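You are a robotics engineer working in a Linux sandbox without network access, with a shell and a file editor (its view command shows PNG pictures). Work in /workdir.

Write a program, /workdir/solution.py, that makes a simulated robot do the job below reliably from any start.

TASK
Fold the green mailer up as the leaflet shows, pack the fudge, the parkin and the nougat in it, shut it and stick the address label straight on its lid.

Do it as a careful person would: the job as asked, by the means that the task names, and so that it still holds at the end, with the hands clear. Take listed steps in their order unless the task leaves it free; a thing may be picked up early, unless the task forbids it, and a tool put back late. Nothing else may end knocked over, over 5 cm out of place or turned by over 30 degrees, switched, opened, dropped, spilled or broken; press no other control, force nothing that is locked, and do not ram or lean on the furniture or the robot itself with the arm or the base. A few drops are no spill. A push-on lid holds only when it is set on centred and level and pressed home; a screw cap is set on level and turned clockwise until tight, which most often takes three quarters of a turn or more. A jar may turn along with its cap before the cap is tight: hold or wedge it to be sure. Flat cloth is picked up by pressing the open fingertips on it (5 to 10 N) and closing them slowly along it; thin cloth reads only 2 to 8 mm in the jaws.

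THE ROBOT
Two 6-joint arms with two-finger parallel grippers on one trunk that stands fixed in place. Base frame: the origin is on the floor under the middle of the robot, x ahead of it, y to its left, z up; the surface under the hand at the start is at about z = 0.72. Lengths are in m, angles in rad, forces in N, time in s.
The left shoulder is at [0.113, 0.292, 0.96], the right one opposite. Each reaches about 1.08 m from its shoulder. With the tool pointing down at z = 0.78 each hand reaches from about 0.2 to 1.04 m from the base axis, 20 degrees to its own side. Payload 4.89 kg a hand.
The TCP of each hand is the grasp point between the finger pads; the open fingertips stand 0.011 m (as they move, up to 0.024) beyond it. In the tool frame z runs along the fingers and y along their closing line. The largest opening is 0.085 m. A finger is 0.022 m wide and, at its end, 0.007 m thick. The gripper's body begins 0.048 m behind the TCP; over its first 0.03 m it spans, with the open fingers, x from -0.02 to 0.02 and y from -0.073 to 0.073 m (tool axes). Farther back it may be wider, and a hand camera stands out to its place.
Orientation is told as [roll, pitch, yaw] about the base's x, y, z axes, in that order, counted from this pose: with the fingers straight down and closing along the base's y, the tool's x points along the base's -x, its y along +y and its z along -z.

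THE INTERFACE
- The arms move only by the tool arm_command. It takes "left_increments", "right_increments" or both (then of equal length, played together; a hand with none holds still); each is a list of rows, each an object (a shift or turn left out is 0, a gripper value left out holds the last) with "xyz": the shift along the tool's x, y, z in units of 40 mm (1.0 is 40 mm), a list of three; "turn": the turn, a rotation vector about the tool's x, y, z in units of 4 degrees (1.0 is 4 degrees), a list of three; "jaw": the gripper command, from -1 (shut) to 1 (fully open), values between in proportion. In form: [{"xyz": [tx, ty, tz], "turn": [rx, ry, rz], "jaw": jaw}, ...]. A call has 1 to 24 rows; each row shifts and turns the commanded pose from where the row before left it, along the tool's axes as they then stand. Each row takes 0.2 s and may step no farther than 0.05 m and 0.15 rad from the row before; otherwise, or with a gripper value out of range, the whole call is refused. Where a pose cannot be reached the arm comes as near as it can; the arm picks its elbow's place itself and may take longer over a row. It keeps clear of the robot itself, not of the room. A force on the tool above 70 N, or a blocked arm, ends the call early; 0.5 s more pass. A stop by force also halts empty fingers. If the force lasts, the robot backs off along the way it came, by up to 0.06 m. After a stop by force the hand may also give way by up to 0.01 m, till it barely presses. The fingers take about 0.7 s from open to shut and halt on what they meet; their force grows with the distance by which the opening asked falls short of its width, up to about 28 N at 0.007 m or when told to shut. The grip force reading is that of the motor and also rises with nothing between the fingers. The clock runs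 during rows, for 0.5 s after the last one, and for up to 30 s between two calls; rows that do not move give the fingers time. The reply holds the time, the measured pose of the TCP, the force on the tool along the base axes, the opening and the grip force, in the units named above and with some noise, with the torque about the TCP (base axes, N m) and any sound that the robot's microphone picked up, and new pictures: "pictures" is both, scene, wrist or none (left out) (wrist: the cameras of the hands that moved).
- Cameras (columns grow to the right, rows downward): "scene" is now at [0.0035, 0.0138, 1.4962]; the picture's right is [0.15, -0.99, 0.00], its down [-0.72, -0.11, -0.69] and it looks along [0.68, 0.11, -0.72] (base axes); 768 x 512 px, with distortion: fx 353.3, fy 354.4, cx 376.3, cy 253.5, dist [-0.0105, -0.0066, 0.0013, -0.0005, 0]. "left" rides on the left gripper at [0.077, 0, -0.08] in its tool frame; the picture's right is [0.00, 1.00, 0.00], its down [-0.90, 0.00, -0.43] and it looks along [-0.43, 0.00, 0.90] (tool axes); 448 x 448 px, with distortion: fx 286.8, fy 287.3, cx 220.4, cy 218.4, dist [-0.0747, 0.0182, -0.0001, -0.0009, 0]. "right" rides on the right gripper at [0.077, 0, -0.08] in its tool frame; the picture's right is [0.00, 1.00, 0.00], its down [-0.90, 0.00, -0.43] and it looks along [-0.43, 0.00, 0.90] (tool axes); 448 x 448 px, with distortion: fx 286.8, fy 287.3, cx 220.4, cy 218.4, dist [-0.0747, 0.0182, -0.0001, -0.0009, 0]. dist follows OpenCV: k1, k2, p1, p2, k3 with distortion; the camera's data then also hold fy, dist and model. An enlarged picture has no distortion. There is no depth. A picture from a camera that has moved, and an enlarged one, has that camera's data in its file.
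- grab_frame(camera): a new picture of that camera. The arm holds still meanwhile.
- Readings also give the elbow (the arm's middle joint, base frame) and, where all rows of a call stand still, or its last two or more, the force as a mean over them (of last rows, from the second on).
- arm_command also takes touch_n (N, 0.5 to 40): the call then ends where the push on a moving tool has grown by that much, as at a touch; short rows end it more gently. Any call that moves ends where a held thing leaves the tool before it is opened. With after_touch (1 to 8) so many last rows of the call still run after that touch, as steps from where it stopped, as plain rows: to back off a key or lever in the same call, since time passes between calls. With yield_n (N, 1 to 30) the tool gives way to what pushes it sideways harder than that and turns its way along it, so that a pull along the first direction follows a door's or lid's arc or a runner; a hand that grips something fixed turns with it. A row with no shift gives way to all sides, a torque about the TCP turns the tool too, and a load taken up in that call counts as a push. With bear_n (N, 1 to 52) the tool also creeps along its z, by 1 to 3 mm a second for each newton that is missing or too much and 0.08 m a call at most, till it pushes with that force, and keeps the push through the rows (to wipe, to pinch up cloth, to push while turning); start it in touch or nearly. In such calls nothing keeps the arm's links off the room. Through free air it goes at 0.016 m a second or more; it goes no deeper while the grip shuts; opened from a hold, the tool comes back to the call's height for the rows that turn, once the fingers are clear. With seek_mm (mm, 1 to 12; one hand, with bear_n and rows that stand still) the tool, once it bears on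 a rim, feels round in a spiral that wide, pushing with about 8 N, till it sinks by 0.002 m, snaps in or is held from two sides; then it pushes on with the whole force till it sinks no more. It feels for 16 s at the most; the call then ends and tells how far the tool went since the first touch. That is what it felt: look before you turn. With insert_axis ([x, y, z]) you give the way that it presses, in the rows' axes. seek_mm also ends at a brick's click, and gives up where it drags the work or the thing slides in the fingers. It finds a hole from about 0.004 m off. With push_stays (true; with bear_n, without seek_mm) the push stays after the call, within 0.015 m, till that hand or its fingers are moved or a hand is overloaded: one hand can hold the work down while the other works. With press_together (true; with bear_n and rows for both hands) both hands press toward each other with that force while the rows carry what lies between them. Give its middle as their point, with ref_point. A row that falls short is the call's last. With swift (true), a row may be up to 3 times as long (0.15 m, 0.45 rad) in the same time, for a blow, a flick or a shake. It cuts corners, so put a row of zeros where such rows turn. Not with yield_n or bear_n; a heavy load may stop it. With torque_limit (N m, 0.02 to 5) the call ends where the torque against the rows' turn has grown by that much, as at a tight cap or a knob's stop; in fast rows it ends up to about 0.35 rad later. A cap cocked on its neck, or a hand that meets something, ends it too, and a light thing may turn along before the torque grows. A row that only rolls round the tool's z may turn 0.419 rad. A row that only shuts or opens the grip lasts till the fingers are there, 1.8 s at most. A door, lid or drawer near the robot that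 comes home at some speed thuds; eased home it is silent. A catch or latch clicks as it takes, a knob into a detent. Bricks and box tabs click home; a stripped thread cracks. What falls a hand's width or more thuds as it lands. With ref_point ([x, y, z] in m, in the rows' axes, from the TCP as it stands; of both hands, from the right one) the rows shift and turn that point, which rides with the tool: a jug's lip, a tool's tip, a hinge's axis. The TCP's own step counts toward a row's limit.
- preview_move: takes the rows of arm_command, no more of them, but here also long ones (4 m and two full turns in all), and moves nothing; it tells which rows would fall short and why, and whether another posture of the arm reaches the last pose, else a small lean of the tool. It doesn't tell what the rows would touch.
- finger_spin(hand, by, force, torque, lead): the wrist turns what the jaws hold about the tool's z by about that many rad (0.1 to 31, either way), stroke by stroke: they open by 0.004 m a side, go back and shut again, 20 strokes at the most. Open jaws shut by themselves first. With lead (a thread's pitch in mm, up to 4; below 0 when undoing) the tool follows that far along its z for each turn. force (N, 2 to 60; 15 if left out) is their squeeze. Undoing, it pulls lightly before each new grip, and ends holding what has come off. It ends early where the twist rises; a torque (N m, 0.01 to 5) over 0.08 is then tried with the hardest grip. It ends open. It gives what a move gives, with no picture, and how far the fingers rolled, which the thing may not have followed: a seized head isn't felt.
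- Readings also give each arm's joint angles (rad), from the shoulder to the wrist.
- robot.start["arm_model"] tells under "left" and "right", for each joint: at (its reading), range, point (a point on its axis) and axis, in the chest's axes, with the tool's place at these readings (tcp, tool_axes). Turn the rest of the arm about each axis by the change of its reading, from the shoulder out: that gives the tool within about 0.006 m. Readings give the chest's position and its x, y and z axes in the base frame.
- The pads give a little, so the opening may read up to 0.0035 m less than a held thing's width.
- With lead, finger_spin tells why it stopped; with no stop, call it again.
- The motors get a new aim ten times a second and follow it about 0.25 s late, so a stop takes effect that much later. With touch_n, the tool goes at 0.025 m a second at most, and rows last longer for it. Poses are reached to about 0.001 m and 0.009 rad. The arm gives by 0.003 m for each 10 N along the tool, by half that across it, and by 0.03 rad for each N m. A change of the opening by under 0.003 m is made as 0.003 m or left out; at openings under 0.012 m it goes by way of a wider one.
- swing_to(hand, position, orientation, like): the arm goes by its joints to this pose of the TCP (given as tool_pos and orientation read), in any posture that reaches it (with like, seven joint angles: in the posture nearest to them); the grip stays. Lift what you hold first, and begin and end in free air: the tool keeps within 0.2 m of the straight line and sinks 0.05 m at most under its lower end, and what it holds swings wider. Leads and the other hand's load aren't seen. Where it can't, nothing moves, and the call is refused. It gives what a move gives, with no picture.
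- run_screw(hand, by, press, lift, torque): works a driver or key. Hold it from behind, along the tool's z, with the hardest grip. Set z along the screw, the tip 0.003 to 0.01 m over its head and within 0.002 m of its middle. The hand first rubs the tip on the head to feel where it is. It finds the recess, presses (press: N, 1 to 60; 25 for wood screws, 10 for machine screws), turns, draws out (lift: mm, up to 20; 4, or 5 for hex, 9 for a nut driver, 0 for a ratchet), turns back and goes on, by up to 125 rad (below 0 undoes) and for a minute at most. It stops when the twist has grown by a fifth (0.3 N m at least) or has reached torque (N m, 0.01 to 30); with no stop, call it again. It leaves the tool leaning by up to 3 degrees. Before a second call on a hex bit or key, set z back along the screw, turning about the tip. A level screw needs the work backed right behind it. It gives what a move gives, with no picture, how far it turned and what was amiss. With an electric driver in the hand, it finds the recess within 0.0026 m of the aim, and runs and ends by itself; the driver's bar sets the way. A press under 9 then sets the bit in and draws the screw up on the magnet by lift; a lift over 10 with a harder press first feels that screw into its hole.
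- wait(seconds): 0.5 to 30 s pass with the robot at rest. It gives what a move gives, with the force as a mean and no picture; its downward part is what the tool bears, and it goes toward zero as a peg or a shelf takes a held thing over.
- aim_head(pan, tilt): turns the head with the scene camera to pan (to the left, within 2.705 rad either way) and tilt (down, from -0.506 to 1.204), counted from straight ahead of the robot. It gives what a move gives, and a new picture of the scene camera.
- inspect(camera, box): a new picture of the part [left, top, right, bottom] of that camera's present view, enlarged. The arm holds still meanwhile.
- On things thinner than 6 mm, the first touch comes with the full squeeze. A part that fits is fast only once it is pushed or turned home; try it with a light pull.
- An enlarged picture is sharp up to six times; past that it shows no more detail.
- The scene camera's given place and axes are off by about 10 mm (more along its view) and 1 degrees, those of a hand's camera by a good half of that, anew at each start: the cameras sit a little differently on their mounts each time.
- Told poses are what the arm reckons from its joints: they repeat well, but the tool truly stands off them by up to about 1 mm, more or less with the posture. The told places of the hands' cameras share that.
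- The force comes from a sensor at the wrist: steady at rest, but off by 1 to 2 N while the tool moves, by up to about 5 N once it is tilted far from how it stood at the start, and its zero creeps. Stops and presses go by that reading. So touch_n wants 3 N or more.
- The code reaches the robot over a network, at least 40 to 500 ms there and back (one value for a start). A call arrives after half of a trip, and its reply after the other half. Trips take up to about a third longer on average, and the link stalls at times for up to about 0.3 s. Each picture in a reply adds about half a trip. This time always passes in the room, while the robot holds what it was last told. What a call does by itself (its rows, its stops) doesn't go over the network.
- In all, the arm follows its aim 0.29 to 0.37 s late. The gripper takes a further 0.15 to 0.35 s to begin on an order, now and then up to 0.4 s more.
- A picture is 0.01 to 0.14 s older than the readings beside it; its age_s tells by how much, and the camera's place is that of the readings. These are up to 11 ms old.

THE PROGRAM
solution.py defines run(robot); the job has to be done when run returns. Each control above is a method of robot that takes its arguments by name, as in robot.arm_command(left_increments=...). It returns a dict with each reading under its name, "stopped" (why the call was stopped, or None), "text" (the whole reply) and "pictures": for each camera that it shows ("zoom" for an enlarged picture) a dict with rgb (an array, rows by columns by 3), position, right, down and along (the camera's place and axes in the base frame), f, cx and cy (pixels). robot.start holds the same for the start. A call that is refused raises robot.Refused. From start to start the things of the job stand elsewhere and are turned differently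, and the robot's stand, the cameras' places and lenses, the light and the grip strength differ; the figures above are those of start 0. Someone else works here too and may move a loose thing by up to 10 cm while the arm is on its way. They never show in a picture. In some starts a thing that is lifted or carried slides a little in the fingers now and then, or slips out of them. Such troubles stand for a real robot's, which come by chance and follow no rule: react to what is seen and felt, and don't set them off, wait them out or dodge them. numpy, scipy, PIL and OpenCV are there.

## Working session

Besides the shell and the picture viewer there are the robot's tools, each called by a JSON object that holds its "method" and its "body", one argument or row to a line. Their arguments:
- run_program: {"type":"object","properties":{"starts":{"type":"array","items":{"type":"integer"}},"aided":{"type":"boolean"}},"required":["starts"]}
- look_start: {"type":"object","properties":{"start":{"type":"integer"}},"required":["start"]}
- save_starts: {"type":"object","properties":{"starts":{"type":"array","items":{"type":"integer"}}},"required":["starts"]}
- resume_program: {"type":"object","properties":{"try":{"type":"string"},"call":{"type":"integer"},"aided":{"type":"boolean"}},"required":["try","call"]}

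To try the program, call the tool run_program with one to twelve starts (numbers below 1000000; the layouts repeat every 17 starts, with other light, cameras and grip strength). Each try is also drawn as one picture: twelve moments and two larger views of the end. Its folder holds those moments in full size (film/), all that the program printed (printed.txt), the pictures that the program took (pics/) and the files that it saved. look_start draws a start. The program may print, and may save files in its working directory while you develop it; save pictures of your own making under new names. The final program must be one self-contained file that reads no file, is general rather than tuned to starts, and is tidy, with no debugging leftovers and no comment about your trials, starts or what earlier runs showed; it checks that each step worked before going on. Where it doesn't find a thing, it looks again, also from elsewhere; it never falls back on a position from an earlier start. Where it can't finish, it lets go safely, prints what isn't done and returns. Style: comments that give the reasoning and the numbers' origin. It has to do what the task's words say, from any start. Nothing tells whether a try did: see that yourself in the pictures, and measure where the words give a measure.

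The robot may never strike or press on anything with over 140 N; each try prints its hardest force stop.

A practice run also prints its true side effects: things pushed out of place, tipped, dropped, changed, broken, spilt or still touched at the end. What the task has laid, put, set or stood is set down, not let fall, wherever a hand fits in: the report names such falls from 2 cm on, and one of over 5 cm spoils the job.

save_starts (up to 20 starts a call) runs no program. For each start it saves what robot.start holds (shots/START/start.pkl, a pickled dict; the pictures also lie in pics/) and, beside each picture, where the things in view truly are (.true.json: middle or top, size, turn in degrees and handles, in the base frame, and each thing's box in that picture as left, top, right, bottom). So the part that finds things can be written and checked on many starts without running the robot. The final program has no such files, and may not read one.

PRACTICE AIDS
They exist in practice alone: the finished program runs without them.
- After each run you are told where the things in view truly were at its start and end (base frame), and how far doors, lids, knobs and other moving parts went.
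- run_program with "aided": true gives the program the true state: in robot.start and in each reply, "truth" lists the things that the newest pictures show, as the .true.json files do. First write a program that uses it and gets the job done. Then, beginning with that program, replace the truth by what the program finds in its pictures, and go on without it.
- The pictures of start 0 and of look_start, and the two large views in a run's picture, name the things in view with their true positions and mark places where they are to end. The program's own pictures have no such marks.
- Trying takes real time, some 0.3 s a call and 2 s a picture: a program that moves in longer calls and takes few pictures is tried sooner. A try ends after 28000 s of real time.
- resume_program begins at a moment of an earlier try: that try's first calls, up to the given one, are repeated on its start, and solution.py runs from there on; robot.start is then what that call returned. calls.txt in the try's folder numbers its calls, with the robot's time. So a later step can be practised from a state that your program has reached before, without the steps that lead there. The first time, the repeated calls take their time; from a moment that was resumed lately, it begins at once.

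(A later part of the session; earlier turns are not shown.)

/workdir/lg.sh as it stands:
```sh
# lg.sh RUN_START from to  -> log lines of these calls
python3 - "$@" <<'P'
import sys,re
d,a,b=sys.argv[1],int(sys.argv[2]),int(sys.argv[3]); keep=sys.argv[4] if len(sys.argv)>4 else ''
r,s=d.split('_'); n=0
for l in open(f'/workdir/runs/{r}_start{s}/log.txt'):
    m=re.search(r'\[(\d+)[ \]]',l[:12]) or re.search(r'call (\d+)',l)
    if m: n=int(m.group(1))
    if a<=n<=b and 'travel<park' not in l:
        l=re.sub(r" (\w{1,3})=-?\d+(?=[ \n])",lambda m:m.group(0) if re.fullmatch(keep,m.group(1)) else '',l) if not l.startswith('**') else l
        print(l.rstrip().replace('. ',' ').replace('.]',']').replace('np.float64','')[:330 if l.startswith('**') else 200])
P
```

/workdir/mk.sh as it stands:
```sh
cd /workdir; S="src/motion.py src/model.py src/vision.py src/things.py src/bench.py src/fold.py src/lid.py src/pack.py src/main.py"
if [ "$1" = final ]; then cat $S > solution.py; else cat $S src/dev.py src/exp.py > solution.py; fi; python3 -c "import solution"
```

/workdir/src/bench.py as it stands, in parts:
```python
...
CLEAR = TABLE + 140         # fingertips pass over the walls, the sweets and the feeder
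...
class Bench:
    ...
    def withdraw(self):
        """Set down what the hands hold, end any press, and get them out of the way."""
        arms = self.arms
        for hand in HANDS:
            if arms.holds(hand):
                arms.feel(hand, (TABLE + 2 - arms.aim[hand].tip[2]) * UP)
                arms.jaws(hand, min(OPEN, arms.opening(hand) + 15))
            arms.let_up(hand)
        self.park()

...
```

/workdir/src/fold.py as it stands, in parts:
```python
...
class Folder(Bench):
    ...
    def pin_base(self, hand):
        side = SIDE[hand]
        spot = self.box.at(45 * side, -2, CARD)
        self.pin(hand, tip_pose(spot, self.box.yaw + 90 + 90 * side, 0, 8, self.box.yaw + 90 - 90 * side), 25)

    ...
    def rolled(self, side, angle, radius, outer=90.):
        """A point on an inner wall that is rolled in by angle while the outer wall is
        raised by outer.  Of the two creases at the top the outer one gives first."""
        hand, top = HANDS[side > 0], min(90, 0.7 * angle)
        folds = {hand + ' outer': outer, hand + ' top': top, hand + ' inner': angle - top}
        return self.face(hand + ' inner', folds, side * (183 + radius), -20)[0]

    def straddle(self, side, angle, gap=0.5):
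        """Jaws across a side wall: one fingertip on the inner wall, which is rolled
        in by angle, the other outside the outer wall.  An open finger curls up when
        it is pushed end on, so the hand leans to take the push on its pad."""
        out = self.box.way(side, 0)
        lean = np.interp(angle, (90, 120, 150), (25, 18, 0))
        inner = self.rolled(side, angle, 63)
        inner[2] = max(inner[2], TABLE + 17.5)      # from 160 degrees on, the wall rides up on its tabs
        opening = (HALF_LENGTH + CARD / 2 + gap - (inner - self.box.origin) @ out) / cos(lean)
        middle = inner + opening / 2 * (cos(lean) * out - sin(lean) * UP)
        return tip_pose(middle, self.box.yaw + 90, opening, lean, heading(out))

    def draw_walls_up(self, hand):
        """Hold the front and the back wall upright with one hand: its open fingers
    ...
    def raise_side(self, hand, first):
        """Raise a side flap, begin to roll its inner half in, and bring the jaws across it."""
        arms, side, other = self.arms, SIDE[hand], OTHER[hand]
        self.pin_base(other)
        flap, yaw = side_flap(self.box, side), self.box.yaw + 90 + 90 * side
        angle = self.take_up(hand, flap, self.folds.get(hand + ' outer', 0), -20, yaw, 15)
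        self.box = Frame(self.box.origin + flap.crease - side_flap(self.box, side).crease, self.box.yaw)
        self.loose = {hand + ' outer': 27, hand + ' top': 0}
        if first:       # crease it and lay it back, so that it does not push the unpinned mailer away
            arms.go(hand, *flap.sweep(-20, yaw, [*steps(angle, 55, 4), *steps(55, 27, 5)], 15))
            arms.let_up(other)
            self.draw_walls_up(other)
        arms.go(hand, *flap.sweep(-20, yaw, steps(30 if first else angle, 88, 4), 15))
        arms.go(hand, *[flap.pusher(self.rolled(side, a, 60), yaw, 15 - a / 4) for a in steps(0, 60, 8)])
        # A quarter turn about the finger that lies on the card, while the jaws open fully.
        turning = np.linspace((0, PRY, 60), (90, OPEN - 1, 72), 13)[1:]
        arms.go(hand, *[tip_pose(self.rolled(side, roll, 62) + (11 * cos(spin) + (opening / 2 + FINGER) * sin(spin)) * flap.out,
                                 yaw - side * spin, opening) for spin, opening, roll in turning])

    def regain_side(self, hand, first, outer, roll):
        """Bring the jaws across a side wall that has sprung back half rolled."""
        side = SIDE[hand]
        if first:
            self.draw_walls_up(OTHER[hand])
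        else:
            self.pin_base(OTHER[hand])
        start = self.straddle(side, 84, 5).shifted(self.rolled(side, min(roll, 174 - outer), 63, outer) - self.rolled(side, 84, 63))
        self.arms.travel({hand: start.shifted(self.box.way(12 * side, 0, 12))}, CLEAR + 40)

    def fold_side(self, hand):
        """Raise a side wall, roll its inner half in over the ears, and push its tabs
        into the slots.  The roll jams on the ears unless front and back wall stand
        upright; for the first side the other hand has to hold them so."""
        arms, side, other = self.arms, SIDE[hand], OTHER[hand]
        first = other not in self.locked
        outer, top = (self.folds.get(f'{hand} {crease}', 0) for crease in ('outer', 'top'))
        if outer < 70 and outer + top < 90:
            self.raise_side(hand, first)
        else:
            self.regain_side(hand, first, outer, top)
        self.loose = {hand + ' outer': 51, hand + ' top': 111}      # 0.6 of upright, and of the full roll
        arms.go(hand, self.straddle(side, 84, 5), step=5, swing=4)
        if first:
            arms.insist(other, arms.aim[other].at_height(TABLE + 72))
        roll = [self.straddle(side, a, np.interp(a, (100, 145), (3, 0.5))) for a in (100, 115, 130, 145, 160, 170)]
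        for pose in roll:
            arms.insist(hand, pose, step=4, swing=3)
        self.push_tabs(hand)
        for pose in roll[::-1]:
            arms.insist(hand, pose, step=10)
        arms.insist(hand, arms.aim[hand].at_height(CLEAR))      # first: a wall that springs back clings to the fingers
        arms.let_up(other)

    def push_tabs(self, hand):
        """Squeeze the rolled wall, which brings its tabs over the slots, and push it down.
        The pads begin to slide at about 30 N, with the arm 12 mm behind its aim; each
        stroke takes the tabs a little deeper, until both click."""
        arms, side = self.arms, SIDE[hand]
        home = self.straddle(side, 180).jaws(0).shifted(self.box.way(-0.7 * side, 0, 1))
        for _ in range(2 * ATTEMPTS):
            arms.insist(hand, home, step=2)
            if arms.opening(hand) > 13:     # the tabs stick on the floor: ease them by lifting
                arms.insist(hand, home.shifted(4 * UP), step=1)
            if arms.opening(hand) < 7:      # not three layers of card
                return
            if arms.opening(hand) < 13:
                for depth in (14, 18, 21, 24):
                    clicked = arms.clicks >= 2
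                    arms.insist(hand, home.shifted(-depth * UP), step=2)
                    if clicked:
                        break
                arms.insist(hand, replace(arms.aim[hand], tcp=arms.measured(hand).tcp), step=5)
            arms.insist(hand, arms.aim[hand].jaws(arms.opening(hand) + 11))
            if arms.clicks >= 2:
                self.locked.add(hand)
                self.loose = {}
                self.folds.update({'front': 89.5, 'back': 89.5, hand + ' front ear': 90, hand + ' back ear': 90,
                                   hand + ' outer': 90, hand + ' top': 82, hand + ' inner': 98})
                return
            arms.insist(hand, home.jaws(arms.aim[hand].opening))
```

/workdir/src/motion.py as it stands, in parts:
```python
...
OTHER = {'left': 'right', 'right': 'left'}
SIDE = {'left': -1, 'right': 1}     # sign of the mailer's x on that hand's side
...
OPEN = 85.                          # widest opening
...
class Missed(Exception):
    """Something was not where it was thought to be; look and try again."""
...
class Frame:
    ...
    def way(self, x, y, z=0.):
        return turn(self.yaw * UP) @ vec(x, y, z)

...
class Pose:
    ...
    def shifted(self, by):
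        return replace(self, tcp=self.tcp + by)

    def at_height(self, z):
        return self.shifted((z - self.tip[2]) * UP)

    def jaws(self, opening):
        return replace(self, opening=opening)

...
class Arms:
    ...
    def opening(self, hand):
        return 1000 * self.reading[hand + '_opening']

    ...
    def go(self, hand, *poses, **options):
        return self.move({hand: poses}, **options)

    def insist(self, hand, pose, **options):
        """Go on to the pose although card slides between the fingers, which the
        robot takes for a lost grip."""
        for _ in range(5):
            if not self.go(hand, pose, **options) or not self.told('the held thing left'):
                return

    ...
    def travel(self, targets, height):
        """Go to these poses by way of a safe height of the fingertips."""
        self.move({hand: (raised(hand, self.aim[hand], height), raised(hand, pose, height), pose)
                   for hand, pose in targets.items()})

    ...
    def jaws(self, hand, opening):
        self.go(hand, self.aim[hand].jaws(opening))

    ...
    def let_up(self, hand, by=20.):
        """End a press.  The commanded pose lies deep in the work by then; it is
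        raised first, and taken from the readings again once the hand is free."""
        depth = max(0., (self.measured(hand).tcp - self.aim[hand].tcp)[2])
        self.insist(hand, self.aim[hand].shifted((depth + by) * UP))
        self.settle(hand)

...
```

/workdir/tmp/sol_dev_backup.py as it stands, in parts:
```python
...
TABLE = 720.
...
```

```bash
cd /workdir; sh lg.sh 058_19 132 400 'row|rwt|riw|low|lwt|liw' | grep -v 'inspect\|press<\|hold_down\|pry<\|come_down\|onto_mailer' | cut -c1-215 | sed 's/<fold_side<work//; s/insist</i</' | head -120
```

```text
===== 6 the right side (call 132, 340s)
** [134] check: ('[481.8   3.2 720 ] -90.0', 'true-found [-1.8 -0.2  1 ] -0.0 tilt 0')
** [139] check: ('[481.8   3  720 ] -90.0', 'true-found [-1.8  0   1 ] -0.0 tilt 0')
** [146] pry: 11.383113482435038
[147 374s] take_up<raise_side<fold_side |r [259.8 -21.3 10 ] e=[ 0.8 -1.4 0.8] F=[ 5.4 -1.3 0.2] o=55.9 riw=8 row=3 rwt=9 box=[-0 -1 1],-0.0,0
[148 379s] raise_side |r [247.1 -20 50.8] e=[ 0.1 -0 0 ] F=[ 1.5 -0 0.6] o=55.9 riw=3 row=24 rwt=3 box=[ 1 -1 1],-0.0,0
[149 380s] i<let_up<raise_side |l [-44.2 -1.9 24 ] e=[-0.3 -0.1 -0.3] F=[ 0.3 -0.8 -0.4] o=0.0 riw=3 row=24 rwt=3 box=[ 0 -1 2],-0.0,0
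[150 382s] travel<draw_walls_up<raise_side |l [-102 -1.2 86.4] e=[ 0 -0.2 0.4] F=[0.1 0.4 1 ] o=85.1 riw=2 row=24 rwt=3 box=[-1 -1 1],-0.0,0
[151 385s] feel<draw_walls_up<raise_side STOP |l [-101.9 -1 76.8] e=[ 0.1 -0.1 -0 ] F=[ 0.2 -0.1 1.8] o=85.1 riw=2 row=24 rwt=3 box=[-1 -1 2],-0.0,0
[152 417s] draw_walls_up<raise_side<fold_side |l [-101.7 -0.9 69.4] e=[0.3 0.2 4.4] F=[-1 -1.6 11 ] o=52.1 riw=2 row=24 rwt=3 box=[-1 -1 1],-0.0,0
[154 423s] raise_side |r [120.2 -19.9 138 ] e=[0.2 0.2 0.2] F=[ 0.3 -0.8 -0.5] o=55.9 riw=7 row=81 rwt=7 box=[-1 0 2],-0.0,0
[155 426s] raise_side |r [ 58.6 -20.2 110.9] e=[ 0.2 -0.2 0.5] F=[ 1.4 -1.3 0.8] o=55.9 riw=14 row=90 rwt=45 box=[-1 0 1],-0.0,0
[156 429s] raise_side |r [ 89 -20.6 99.5] e=[ 0.5 -0.6 0.5] F=[ 0.2 -1.1 1.1] o=84.0 riw=11 row=90 rwt=58 box=[-1 0 1],-0.0,0
[157 432s] fold_side<work<side_wall |r [ 72.8 -20.1 69.7] e=[ 0.3 -0.1 0.7] F=[ 0.9 -0.7 2.1] o=84.0 riw=12 row=90 rwt=68 box=[-1 0 1],-0.0,0
   [158]> stopped in row 1 (left hand): the held thing left the tool; the commanded pose is now the measured one
[158 433s] insist STOP |l [-102.5 -1.4 70 ] e=[0 0 0] F=[-0.1 -1.3 2 ] o=52.4 riw=12 row=90 rwt=69 box=[-1 1 1],-1.0,0
[159 434s] insist |l [-102.3 -1.7 72.4] e=[-0.4 -0.8 0.4] F=[-0.1 -0.5 0.3] o=52.4 riw=12 row=90 rwt=69 box=[-1 1 1],-1.0,0
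[160 436s] insist |r [ 71.6 -19.3 58.2] e=[0.4 0.7 5.3] F=[ 1.1 -2.4 13.8] o=81.7 riw=26 row=90 rwt=67 box=[-1 1 1],-1.0,0
[161 438s] insist |r [ 72.4 -19.9 38.3] e=[-0.3 0.1 0.1] F=[-0.4 -0.4 1.9] o=71.4 riw=35 row=89 rwt=80 box=[-1 0 1],-1.0,0
[162 439s] insist |r [ 75.9 -20.3 28.9] e=[-0.6 -0.3 0.1] F=[-0.1 -0.2 1.4] o=60.0 riw=45 row=88 rwt=86 box=[-3 0 1],-0.0,0
[163 441s] insist |r [ 81.5 -20 22.9] e=[-0.6 0.1 0.5] F=[-1.1 -1.4 0.8] o=46.4 riw=57 row=89 rwt=88 box=[-2 0 1],-0.0,0
[164 443s] insist |r [ 88.8 -20.5 17.3] e=[-0.6 -0.4 -0.2] F=[-0 -0.4 0 ] o=31.5 riw=70 row=89 rwt=90 box=[-2 -1 1],-0.0,0
[165 444s] insist |r [ 94 -20 17.2] e=[-0.4 -0 -0.4] F=[-1.3 -0.9 0.4] o=23.6 riw=79 row=89 rwt=87 box=[1 0 2],-0.0,0
## skip push
[166 445s] insist |r [ 94.1 -20 17.3] e=[-0.3 -0 -0.3] F=[-1.2 -0.8 0.6] o=23.6 riw=79 row=89 rwt=87 box=[1 0 2],-0.0,0
[167 447s] insist |r [ 89 -20.2 17.4] e=[-0.4 -0.2 -0.1] F=[ 0.7 -0.4 0.5] o=31.5 riw=74 row=89 rwt=86 box=[-2 -1 1],-0.0,0
[168 449s] insist |r [ 81.9 -20.4 22.5] e=[-0.3 -0.4 0.2] F=[-0.6 -0.6 0.6] o=45.6 riw=65 row=88 rwt=81 box=[-2 -1 1],-0.0,0
[169 450s] insist |r [ 76 -20.6 29 ] e=[-0.6 -0.5 0.3] F=[-0.5 -1.1 0.2] o=59.7 riw=59 row=87 rwt=73 box=[-1 -1 1],-0.0,0
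[170 452s] insist |r [ 72.5 -20.4 38.2] e=[-0.2 -0.4 0 ] F=[ 0.6 -1 0.2] o=71.4 riw=54 row=84 rwt=66 box=[-5 0 1],-0.0,0
[171 454s] insist |r [ 71.1 -19.9 52 ] e=[0.1 0.1 0.1] F=[ 0.9 -0.8 -1 ] o=79.0 riw=49 row=72 rwt=60 box=[-7 0 3],-0.0,1
[172 455s] insist |r [ 70.5 -20.4 139.6] e=[-0.5 -0.4 -0.4] F=[-0.2 -0.8 -0.6] o=79.0 low=4 riw=47 row=52 rwt=56 box=[-13 -10 55],3.0,15
[173 456s] i<let_up<fold_side |l [-102.3 -1.6 91.9] e=[-0.1 0.1 -0.3] F=[-0.2 0.1 0.1] o=52.4 low=4 riw=47 row=52 rwt=56 box=[-13 -10 56],3.0,15
[179 466s] travel<look_down<overviews |l [-293.7 170.2 340.6] e=[2 1.8 0.6] F=[-0 -0.3 0.7] o=85.1 riw=107 row=26 rwt=14 box=[470 -75 188],7.0,48
[184 474s] travel<look_down<overviews |r [304 167.8 339.7] e=[-0.3 -0.1 -0.3] F=[ 0.1 -0.6 -0.7] o=85.1 riw=62 box=[444 -49 64],10.0,78
!! see: Failed the mailer is not to be seen
===== FAILED self.fold_side, hand), lambda: hand in self.locked, 'a side wall does not lock')
    ~~~~~~~~~^^^^^^^^^^^^^^^^^^^^^^^^^^^^^^^^^^^^^^^^^^^^^^^^^^^^^^^^^^^^^^^^^^^^^^^^^^^^^^^^^^^^^^^^^
  File "solution.py", line 1829, in work
    self.achieve(lambda: (self.put_back(), step()), done, trouble, **expected)
    ~~~~~~~~~~~~^^^^^^^^^^^^^^^^^^^^^^^^^^^^^^^^^^^^^^^^^^^^^^^^^^^^^^^^^^^^^^
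  File "solution.py", line 1050, in achieve
    self.see(**expected)
    ~~~~~~~~^^^^^^^^^^^^
  File "solution.py", line 1940, in wrapped
    try: r=f(*a,**k)
           ~^^^^^^^^
  File "solution.py", line 1035, in see
    raise Failed('the mailer is not to be seen')
<run_path>.Failed: the mailer is not to be seen
```

```bash
cd /workdir; python3 - <<'E'
def sub(path,old,new,n=1):
    s=open(path).read(); assert s.count(old)==n,(path,old,s.count(old)); open(path,'w').write(s.replace(old,new))
f='src/fold.py'
sub(f,'''        arms.go(hand, self.straddle(side, 84, 5), step=5, swing=4)
        if first:
            arms.insist(other, arms.aim[other].at_height(TABLE + 72))
        roll = [self.straddle(side, a, np.interp(a, (100, 145), (3, 0.5))) for a in (100, 115, 130, 145, 160, 170)]
        for pose in roll:
            arms.insist(hand, pose, step=4, swing=3)
        self.push_tabs(hand)
        for pose in roll[::-1]:
            arms.insist(hand, pose, step=10)
        arms.insist(hand, arms.aim[hand].at_height(CLEAR))      # first: a wall that springs back clings to the fingers
        arms.let_up(other)
''','''        roll = [self.straddle(side, a, np.interp(a, (84, 100, 145), (5, 3, 0.5))) for a in (84, 100, 115, 130, 145, 160, 170)]
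        arms.go(hand, roll[0], step=5, swing=4)
        if first:
            arms.insist(other, arms.aim[other].at_height(TABLE + 72))
        with suppress(Overloaded):
            for pose in roll[1:]:
                arms.insist(hand, pose, step=4, swing=3)
            self.push_tabs(hand)
        # A wall that has not locked springs back, and would wedge between jaws that rose
        # straight up.  So they undo the roll and follow it outward.
        for pose in (*roll[::-1], roll[0].shifted(self.box.way(55 * side, 0, 20))):
            with suppress(Overloaded):
                arms.insist(hand, pose, step=10)
        arms.go(hand, arms.aim[hand].at_height(CLEAR))
        arms.let_up(other)
''')
E
sh mk.sh
```

```text
(no output)
```

{"method": "resume_program", "body": {
  "try": "055_start19",
  "call": 132,
  "aided": true
}}

```text
start 19: the program ran to its end; ended at 496 s after 61 calls; force stops 0; side effects: tuck box right front ear is still touched; tuck box right side is still touched; tuck box right roll is still touched; tuck box right inner is still touched; picture: runs/059_start19/film.png
truly, at the start (base frame, m): green mailer middle [0.684, 0.034, 0.721], turned 61.0 degrees; fudge middle [0.587, 0.421, 0.728], turned -67.0 degrees; green mailer inside top [0.68, 0.036, 0.723], turned 61.0 degrees; parkin middle [0.748, 0.395, 0.728], turned 92.0 degrees; nougat middle [0.901, 0.27, 0.728], turned 143.0 degrees; address label middle [0.837, -0.301, 0.795], turned -115.0 degrees; green mailer left wall top middle [0.598, -0.124, 0.721], turned to 0.0 degrees (shut 90.0, open 0.0); green mailer left inner wall middle [0.579, -0.159, 0.721], turned to 0.0 degrees (shut 90.0, open 0.0); green mailer left outer wall middle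 [0.617, -0.089, 0.721], turned to 0.0 degrees (shut 90.0, open 0.0); green mailer left back ear middle [0.535, -0.032, 0.721], turned to 0.0 degrees (shut 90.0, open 0.0); green mailer left front ear middle [0.709, -0.127, 0.721], turned to -0.0 degrees (shut 90.0, open 0.0); green mailer left lid wing middle [0.451, 0.025, 0.721], turned to 0.0 degrees (shut 90.0, open 0.0); green mailer back wall middle [0.596, 0.082, 0.721], turned to -0.0 degrees (shut 90.0, open 0.0); green mailer right lid wing middle [0.566, 0.234, 0.721], turned to 0.0 degrees (shut 90.0, open 0.0); green mailer front wall middle [0.772, -0.014, 0.721], turned to 0.0 degrees (shut 90.0, open 0.0); green mailer lid middle [0.509, 0.129, 0.721], turned to -0.0 degrees (shut 90.0, open 0.0)
truly, at the end (base frame, m): green mailer middle [0.481, 0.048, 0.726], turned -90.0 degrees; fudge middle [0.587, 0.421, 0.728], turned -67.0 degrees; green mailer inside top [0.485, 0.048, 0.728], turned -90.0 degrees; parkin middle [0.748, 0.395, 0.728], turned 92.0 degrees; nougat middle [0.901, 0.27, 0.728], turned 143.0 degrees; address label middle [0.837, -0.301, 0.795], turned -115.0 degrees; green mailer right outer wall middle [0.481, -0.08, 0.748], turned to 49.4 degrees (shut 90.0, open 0.0); green mailer right inner wall middle [0.481, -0.07, 0.793], turned to 71.5 degrees (shut 90.0, open 0.0); green mailer right front ear middle [0.441, -0.058, 0.76], turned to 80.4 degrees (shut 90.0, open 0.0); green mailer right wall top middle [0.482, -0.105, 0.778], turned to 43.8 degrees (shut 90.0, open 0.0); green mailer left back ear middle [0.523, 0.149, 0.771], turned to 85.2 degrees (shut 90.0, open 0.0); green mailer left front ear middle [0.441, 0.149, 0.77], turned to 85.3 degrees (shut 90.0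, open 0.0); green mailer right back ear middle [0.524, -0.054, 0.762], turned to 88.9 degrees (shut 90.0, open 0.0); green mailer left outer wall middle [0.481, 0.188, 0.733], turned to -0.2 degrees (shut 90.0, open 0.0); green mailer left lid wing middle [0.572, 0.162, 0.865], turned to -0.9 degrees (shut 90.0, open 0.0); green mailer back wall middle [0.552, 0.047, 0.762], turned to 79.2 degrees (shut 90.0, open 0.0)
truly, parts that move: green mailer left wall top turns from 90 (shut) to 0 (open) degrees: 0 at the start, 0 to 0.7 on the way, 0.7 at the end; green mailer left inner wall turns from 90 (shut) to 0 (open) degrees: 0 at the start, 0 to 0 on the way, -0 at the end; green mailer left outer wall turns from 90 (shut) to 0 (open) degrees: 0 at the start, -0.2 to 0.7 on the way, -0.2 at the end; green mailer left back ear turns from 90 (shut) to 0 (open) degrees: 0 at the start, 0 to 85.9 on the way, 85.2 at the end; green mailer left front ear turns from 90 (shut) to 0 (open) degrees: -0 at the start, -0 to 85.8 on the way, 85.3 at the end; green mailer left lid wing turns from 90 (shut) to 0 (open) degrees: 0 at the start, -0.9 to 0 on the way, -0.9 at the end; green mailer back wall turns from 90 (shut) to 0 (open) degrees: -0 at the start, -0 to 91.8 on the way, 79.2 at the end; green mailer right lid wing turns from 90 (shut) to 0 (open) degrees: 0 at the start, 0 to 0.4 on the way, 0.4 at the end
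FAILED Refused('1.011764705882353 is not a number from -1 to 1')
```

```bash
cd /workdir; sh lg.sh 059_19 170 400 'row|rwt|riw|low|lwt|liw' | grep -v 'inspect\|press<\|hold_down\|pry<\|come_down\|onto_mailer\|check:' | sed 's/<fold_side<work//; s/insist</i</; s/e=\[[^]]*\] //' | cut -c1-260 | head -100
```

```text
[170 442s] insist |r [ 72.3 -19.9 38.3] F=[ 0.2 -1 0 ] o=71.8 riw=53 row=84 rwt=67 box=[-4 0 1],-0.0,0
[171 444s] insist |r [ 70.2 -20.4 51.4] F=[-0 -0.6 -0.7] o=79.0 riw=45 row=65 rwt=57 box=[-13 0 3],-0.0,1
[172 446s] insist |r [ 71.5 -20.3 68.2] F=[ 0.1 -0 -0.7] o=82.1 riw=42 row=62 rwt=52 box=[-22 0 2],-0.0,0
[173 448s] insist |r [126.2 -20.6 88.1] F=[-0.2 -0.5 -0.5] o=82.1 riw=38 row=41 rwt=47 box=[-22 0 1],-0.0,0
[174 450s] fold_side<work<side_wall |r [127.1 -20 140 ] F=[-0.1 -0.7 0.1] o=82.1 riw=38 rwt=47 box=[-22 0 1],-0.0,0
[175 451s] i<let_up<fold_side |l [-102.2 -1.3 91.9] F=[-0.4 0.3 0.1] o=51.7 riw=38 rwt=47 box=[-22 0 1],-0.0,0
** [177] see: (np.float32(0.98), (('[484.4  25.8 720 ] -90.2', 'true-found [-2.4  0.2  1 ] 0.2 tilt 0'), {'f': 83, 'b': 80, 'l': 0, 'lfe': 86, 'lbe': 86, 'rfe': 86, 'rbe': 89, 'ro': 37, 'rt': 86}, ''))
[178 459s] travel<draw_walls_up<regain_side |l [-101.7 -1.6 85.9] F=[0.4 0 0.9] o=85.1 box=[-0 -2 1],0.2,0
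[179 462s] feel<draw_walls_up<regain_side STOP |l [-101 -0.6 75 ] F=[-0.5 -0 1.8] o=85.1 box=[-0 -2 1],0.2,0
[180 470s] draw_walls_up<regain_side<fold_side |l [-101.1 -0.3 69.5] F=[ 1.9 -1.7 10.6] o=52.8 box=[-0 -2 2],0.2,0
[182 474s] travel<regain_side<fold_side |r [177.7 -19.5 101.2] F=[ 0.7 -0.6 0.2] o=82.5 riw=38 row=41 rwt=47 box=[-0 -2 2],-0.8,0
[183 480s] fold_side<work<side_wall |r [ 74.9 -19.7 70.6] F=[ 3.2 -2.6 3.4] o=84.7 riw=42 row=80 rwt=44 box=[-0 -2 1],-0.8,0
[184 482s] insist |l [-100.9 -1.4 70.2] F=[-0.3 0.7 0.6] o=51.7 riw=43 row=54 rwt=51 box=[-32 -2 2],0.2,0
[185 484s] insist |r [ 71.3 -20.2 52.7] F=[ 0.2 -0.2 0 ] o=79.0 riw=42 row=51 rwt=51 box=[-34 -2 1],-0.8,0
[186 486s] insist |r [ 73.6 -20.8 40.1] F=[ 0.5 -0.5 0.2] o=75.6 riw=61 row=41 rwt=44 box=[-44 -3 1],0.2,0
[187 488s] insist |r [ 77.9 -19.8 34.2] F=[ 0.7 -0.5 1.4] o=74.5 riw=71 row=47 rwt=41 box=[-44 -3 14],0.2,7
[188 490s] insist |r [ 81.5 -19.4 34 ] F=[-2.7 -0.4 9.8] o=74.5 riw=71 row=49 rwt=44 box=[-40 -1 11],0.2,5
[189 491s] insist |r [ 86 -19 34.6] F=[-5.9 -1.5 17.1] o=74.5 riw=72 row=49 rwt=44 box=[-35 -1 7],0.2,3
[190 493s] insist |r [ 91.9 -18.7 34.4] F=[-5.5 -0.1 15 ] o=74.5 riw=72 row=49 rwt=44 box=[-30 -2 8],0.2,3
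[191 494s] i<push_tabs<fold_side |r [ 97 -18.9 34.6] F=[-4.9 -0.3 13.9] o=74.5 riw=72 row=49 rwt=44 box=[-24 -2 8],0.2,3
[192 496s] i<push_tabs<fold_side |r [ 98.6 -19.2 35 ] F=[-1.6 0.3 5.3] o=74.5 riw=72 row=49 rwt=44 box=[-23 -3 6],0.2,3
===== FAILED "solution.py", line 1935, in _p
    r=_play(g,part,options); b=JOB[0].box or Frame(vec(0,0,720),0); B=turn(b.yaw*UP)
  File "solution.py", line 319, in _play
    stopped = self.call('arm_command', **increments, **options)['stopped']
              ~~~~~~~~~^^^^^^^^^^^^^^^^^^^^^^^^^^^^^^^^^^^^^^^^
  File "solution.py", line 1919, in _c
    r=_call(s,name,**k)
  File "solution.py", line 254, in call
    reply = getattr(self.robot, name)(**arguments)
           ~~~~~~~~~~~~^^
Refused: 1.011764705882353 is not a number from -1 to 1
```

```bash
cd /workdir; python3 - <<'E'
def sub(path,old,new,n=1):
    s=open(path).read(); assert s.count(old)==n,(path,old,s.count(old)); open(path,'w').write(s.replace(old,new))
f='src/fold.py'
s=open(f).read()
a=s.index('    def regain_side(self'); e=s.index('    def push_tabs(self, hand):')
s=s[:a]+'''    def regain_side(self, hand, first, outer, roll):
        """Bring the jaws across a side wall that has sprung back half rolled.  Only the
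        outer finger bears on it at first, so the other hand keeps its hold."""
        side = SIDE[hand]
        if first:
            self.draw_walls_up(OTHER[hand])
        else:
            self.pin_base(OTHER[hand])
        sprung = self.rolled(side, min(roll, 174 - outer), 63, outer) - self.rolled(side, 84, 63)
        self.arms.travel({hand: self.straddle(side, 84).shifted(sprung + self.box.way(12 * side, 0, 12))}, CLEAR + 40)
        self.arms.go(hand, self.straddle(side, 84), step=5)

    def fold_side(self, hand):
        """Raise a side wall, roll its inner half in over the ears, and push its tabs
        into the slots.  The roll jams on the ears unless front and back wall stand
        upright; for the first side the other hand has to hold them so."""
        arms, side, first = self.arms, SIDE[hand], not self.locked
        outer, top = (self.folds.get(f'{hand} {crease}', 0) for crease in ('outer', 'top'))
        if outer < 70 and outer + top < 90:
            self.raise_side(hand, first)
        else:
            self.regain_side(hand, first, outer, top)
        self.loose = {hand + ' outer': 48, hand + ' top': 105}      # about 0.6 of upright, and of the full roll
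        way = [arms.aim[hand].shifted(self.box.way(55 * side, 0, 20)), self.straddle(side, 84)]
        with suppress(Missed):
            for angle in (100, 115, 130, 145, 160, 170):
                way.append(self.straddle(side, angle))
                arms.insist(hand, way[-1], step=4, swing=3)
                if arms.opening(hand) > way[-1].opening + 8:
                    raise Missed('the roll jams')
            self.push_tabs(hand)
        # A wall that has not locked springs back, and would wedge between jaws that rose
        # straight up.  So they undo the roll and follow it outward.
        for pose in way[::-1]:
            with suppress(Overloaded):
                arms.insist(hand, pose, step=10)
        arms.go(hand, arms.aim[hand].at_height(CLEAR))
        arms.let_up(OTHER[hand])

'''+s[e:]
open(f,'w').write(s)
sub(f,'''for spin, opening, roll in turning])
''','''for spin, opening, roll in turning])
        arms.go(hand, self.straddle(side, 84), step=5, swing=4)
        if first:
            arms.insist(other, arms.aim[other].at_height(TABLE + 72))
''')
sub(f,"def straddle(self, side, angle, gap=0.5):","def straddle(self, side, angle):")
sub(f,'''        lean = np.interp(angle, (90, 120, 150), (25, 18, 0))
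''','''        lean, gap = np.interp(angle, (90, 120, 150), (25, 18, 0)), np.interp(angle, (84, 100, 145), (5, 3, 0.5))
''')
sub('src/motion.py',"return replace(self, opening=opening)","return replace(self, opening=min(opening, OPEN))")
sub('src/bench.py',"arms.jaws(hand, min(OPEN, arms.opening(hand) + 15))","arms.jaws(hand, arms.opening(hand) + 15)")
E
sh mk.sh
```

```text
(no output)
```

{"method": "resume_program", "body": {
  "try": "055_start19",
  "call": 132,
  "aided": true
}}

```text
start 19: the program ran to its end; ended at 748 s after 177 calls; force stops 0; side effects: none; picture: runs/060_start19/film.png
truly, at the start (base frame, m): green mailer middle [0.684, 0.034, 0.721], turned 61.0 degrees; fudge middle [0.587, 0.421, 0.728], turned -67.0 degrees; green mailer inside top [0.68, 0.036, 0.723], turned 61.0 degrees; parkin middle [0.748, 0.395, 0.728], turned 92.0 degrees; nougat middle [0.901, 0.27, 0.728], turned 143.0 degrees; address label middle [0.837, -0.301, 0.795], turned -115.0 degrees; green mailer left wall top middle [0.598, -0.124, 0.721], turned to 0.0 degrees (shut 90.0, open 0.0); green mailer left inner wall middle [0.579, -0.159, 0.721], turned to 0.0 degrees (shut 90.0, open 0.0); green mailer left outer wall middle [0.617, -0.089, 0.721], turned to 0.0 degrees (shut 90.0, open 0.0); green mailer left back ear middle [0.535, -0.032, 0.721], turned to 0.0 degrees (shut 90.0, open 0.0); green mailer left front ear middle [0.709, -0.127, 0.721], turned to -0.0 degrees (shut 90.0, open 0.0); green mailer left lid wing middle [0.451, 0.025, 0.721], turned to 0.0 degrees (shut 90.0, open 0.0); green mailer back wall middle [0.596, 0.082, 0.721], turned to -0.0 degrees (shut 90.0, open 0.0); green mailer right lid wing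 middle [0.566, 0.234, 0.721], turned to 0.0 degrees (shut 90.0, open 0.0); green mailer front wall middle [0.772, -0.014, 0.721], turned to 0.0 degrees (shut 90.0, open 0.0); green mailer lid middle [0.509, 0.129, 0.721], turned to -0.0 degrees (shut 90.0, open 0.0)
truly, at the end (base frame, m): green mailer middle [0.484, -0.001, 0.721], turned -90.0 degrees; fudge middle [0.587, 0.421, 0.728], turned -67.0 degrees; green mailer inside top [0.488, -0.001, 0.723], turned -90.0 degrees; parkin middle [0.748, 0.395, 0.728], turned 92.0 degrees; nougat middle [0.901, 0.27, 0.728], turned 143.0 degrees; address label middle [0.837, -0.301, 0.795], turned -115.0 degrees
truly, parts that move: green mailer left wall top turns from 90 (shut) to 0 (open) degrees: 0 at the start, 0 to 99.3 on the way, 80.8 at the end; green mailer left inner wall turns from 90 (shut) to 0 (open) degrees: 0 at the start, 0 to 109.6 on the way, 98.6 at the end; green mailer left outer wall turns from 90 (shut) to 0 (open) degrees: 0 at the start, 0 to 90.3 on the way, 89.7 at the end; green mailer left back ear turns from 90 (shut) to 0 (open) degrees: 0 at the start, 0 to 97.9 on the way, 89.6 at the end; green mailer left front ear turns from 90 (shut) to 0 (open) degrees: -0 at the start, -0 to 90.4 on the way, 89.6 at the end; green mailer left lid wing turns from 90 (shut) to 0 (open) degrees: 0 at the start, -0.8 to 0 on the way, -0.8 at the end; green mailer back wall turns from 90 (shut) to 0 (open) degrees: -0 at the start, -0 to 91.5 on the way, 90.3 at the end; green mailer right lid wing turns from 90 (shut) to 0 (open) degrees: 0 at the start, -1 to 0.4 on the way, -1 at the end
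```

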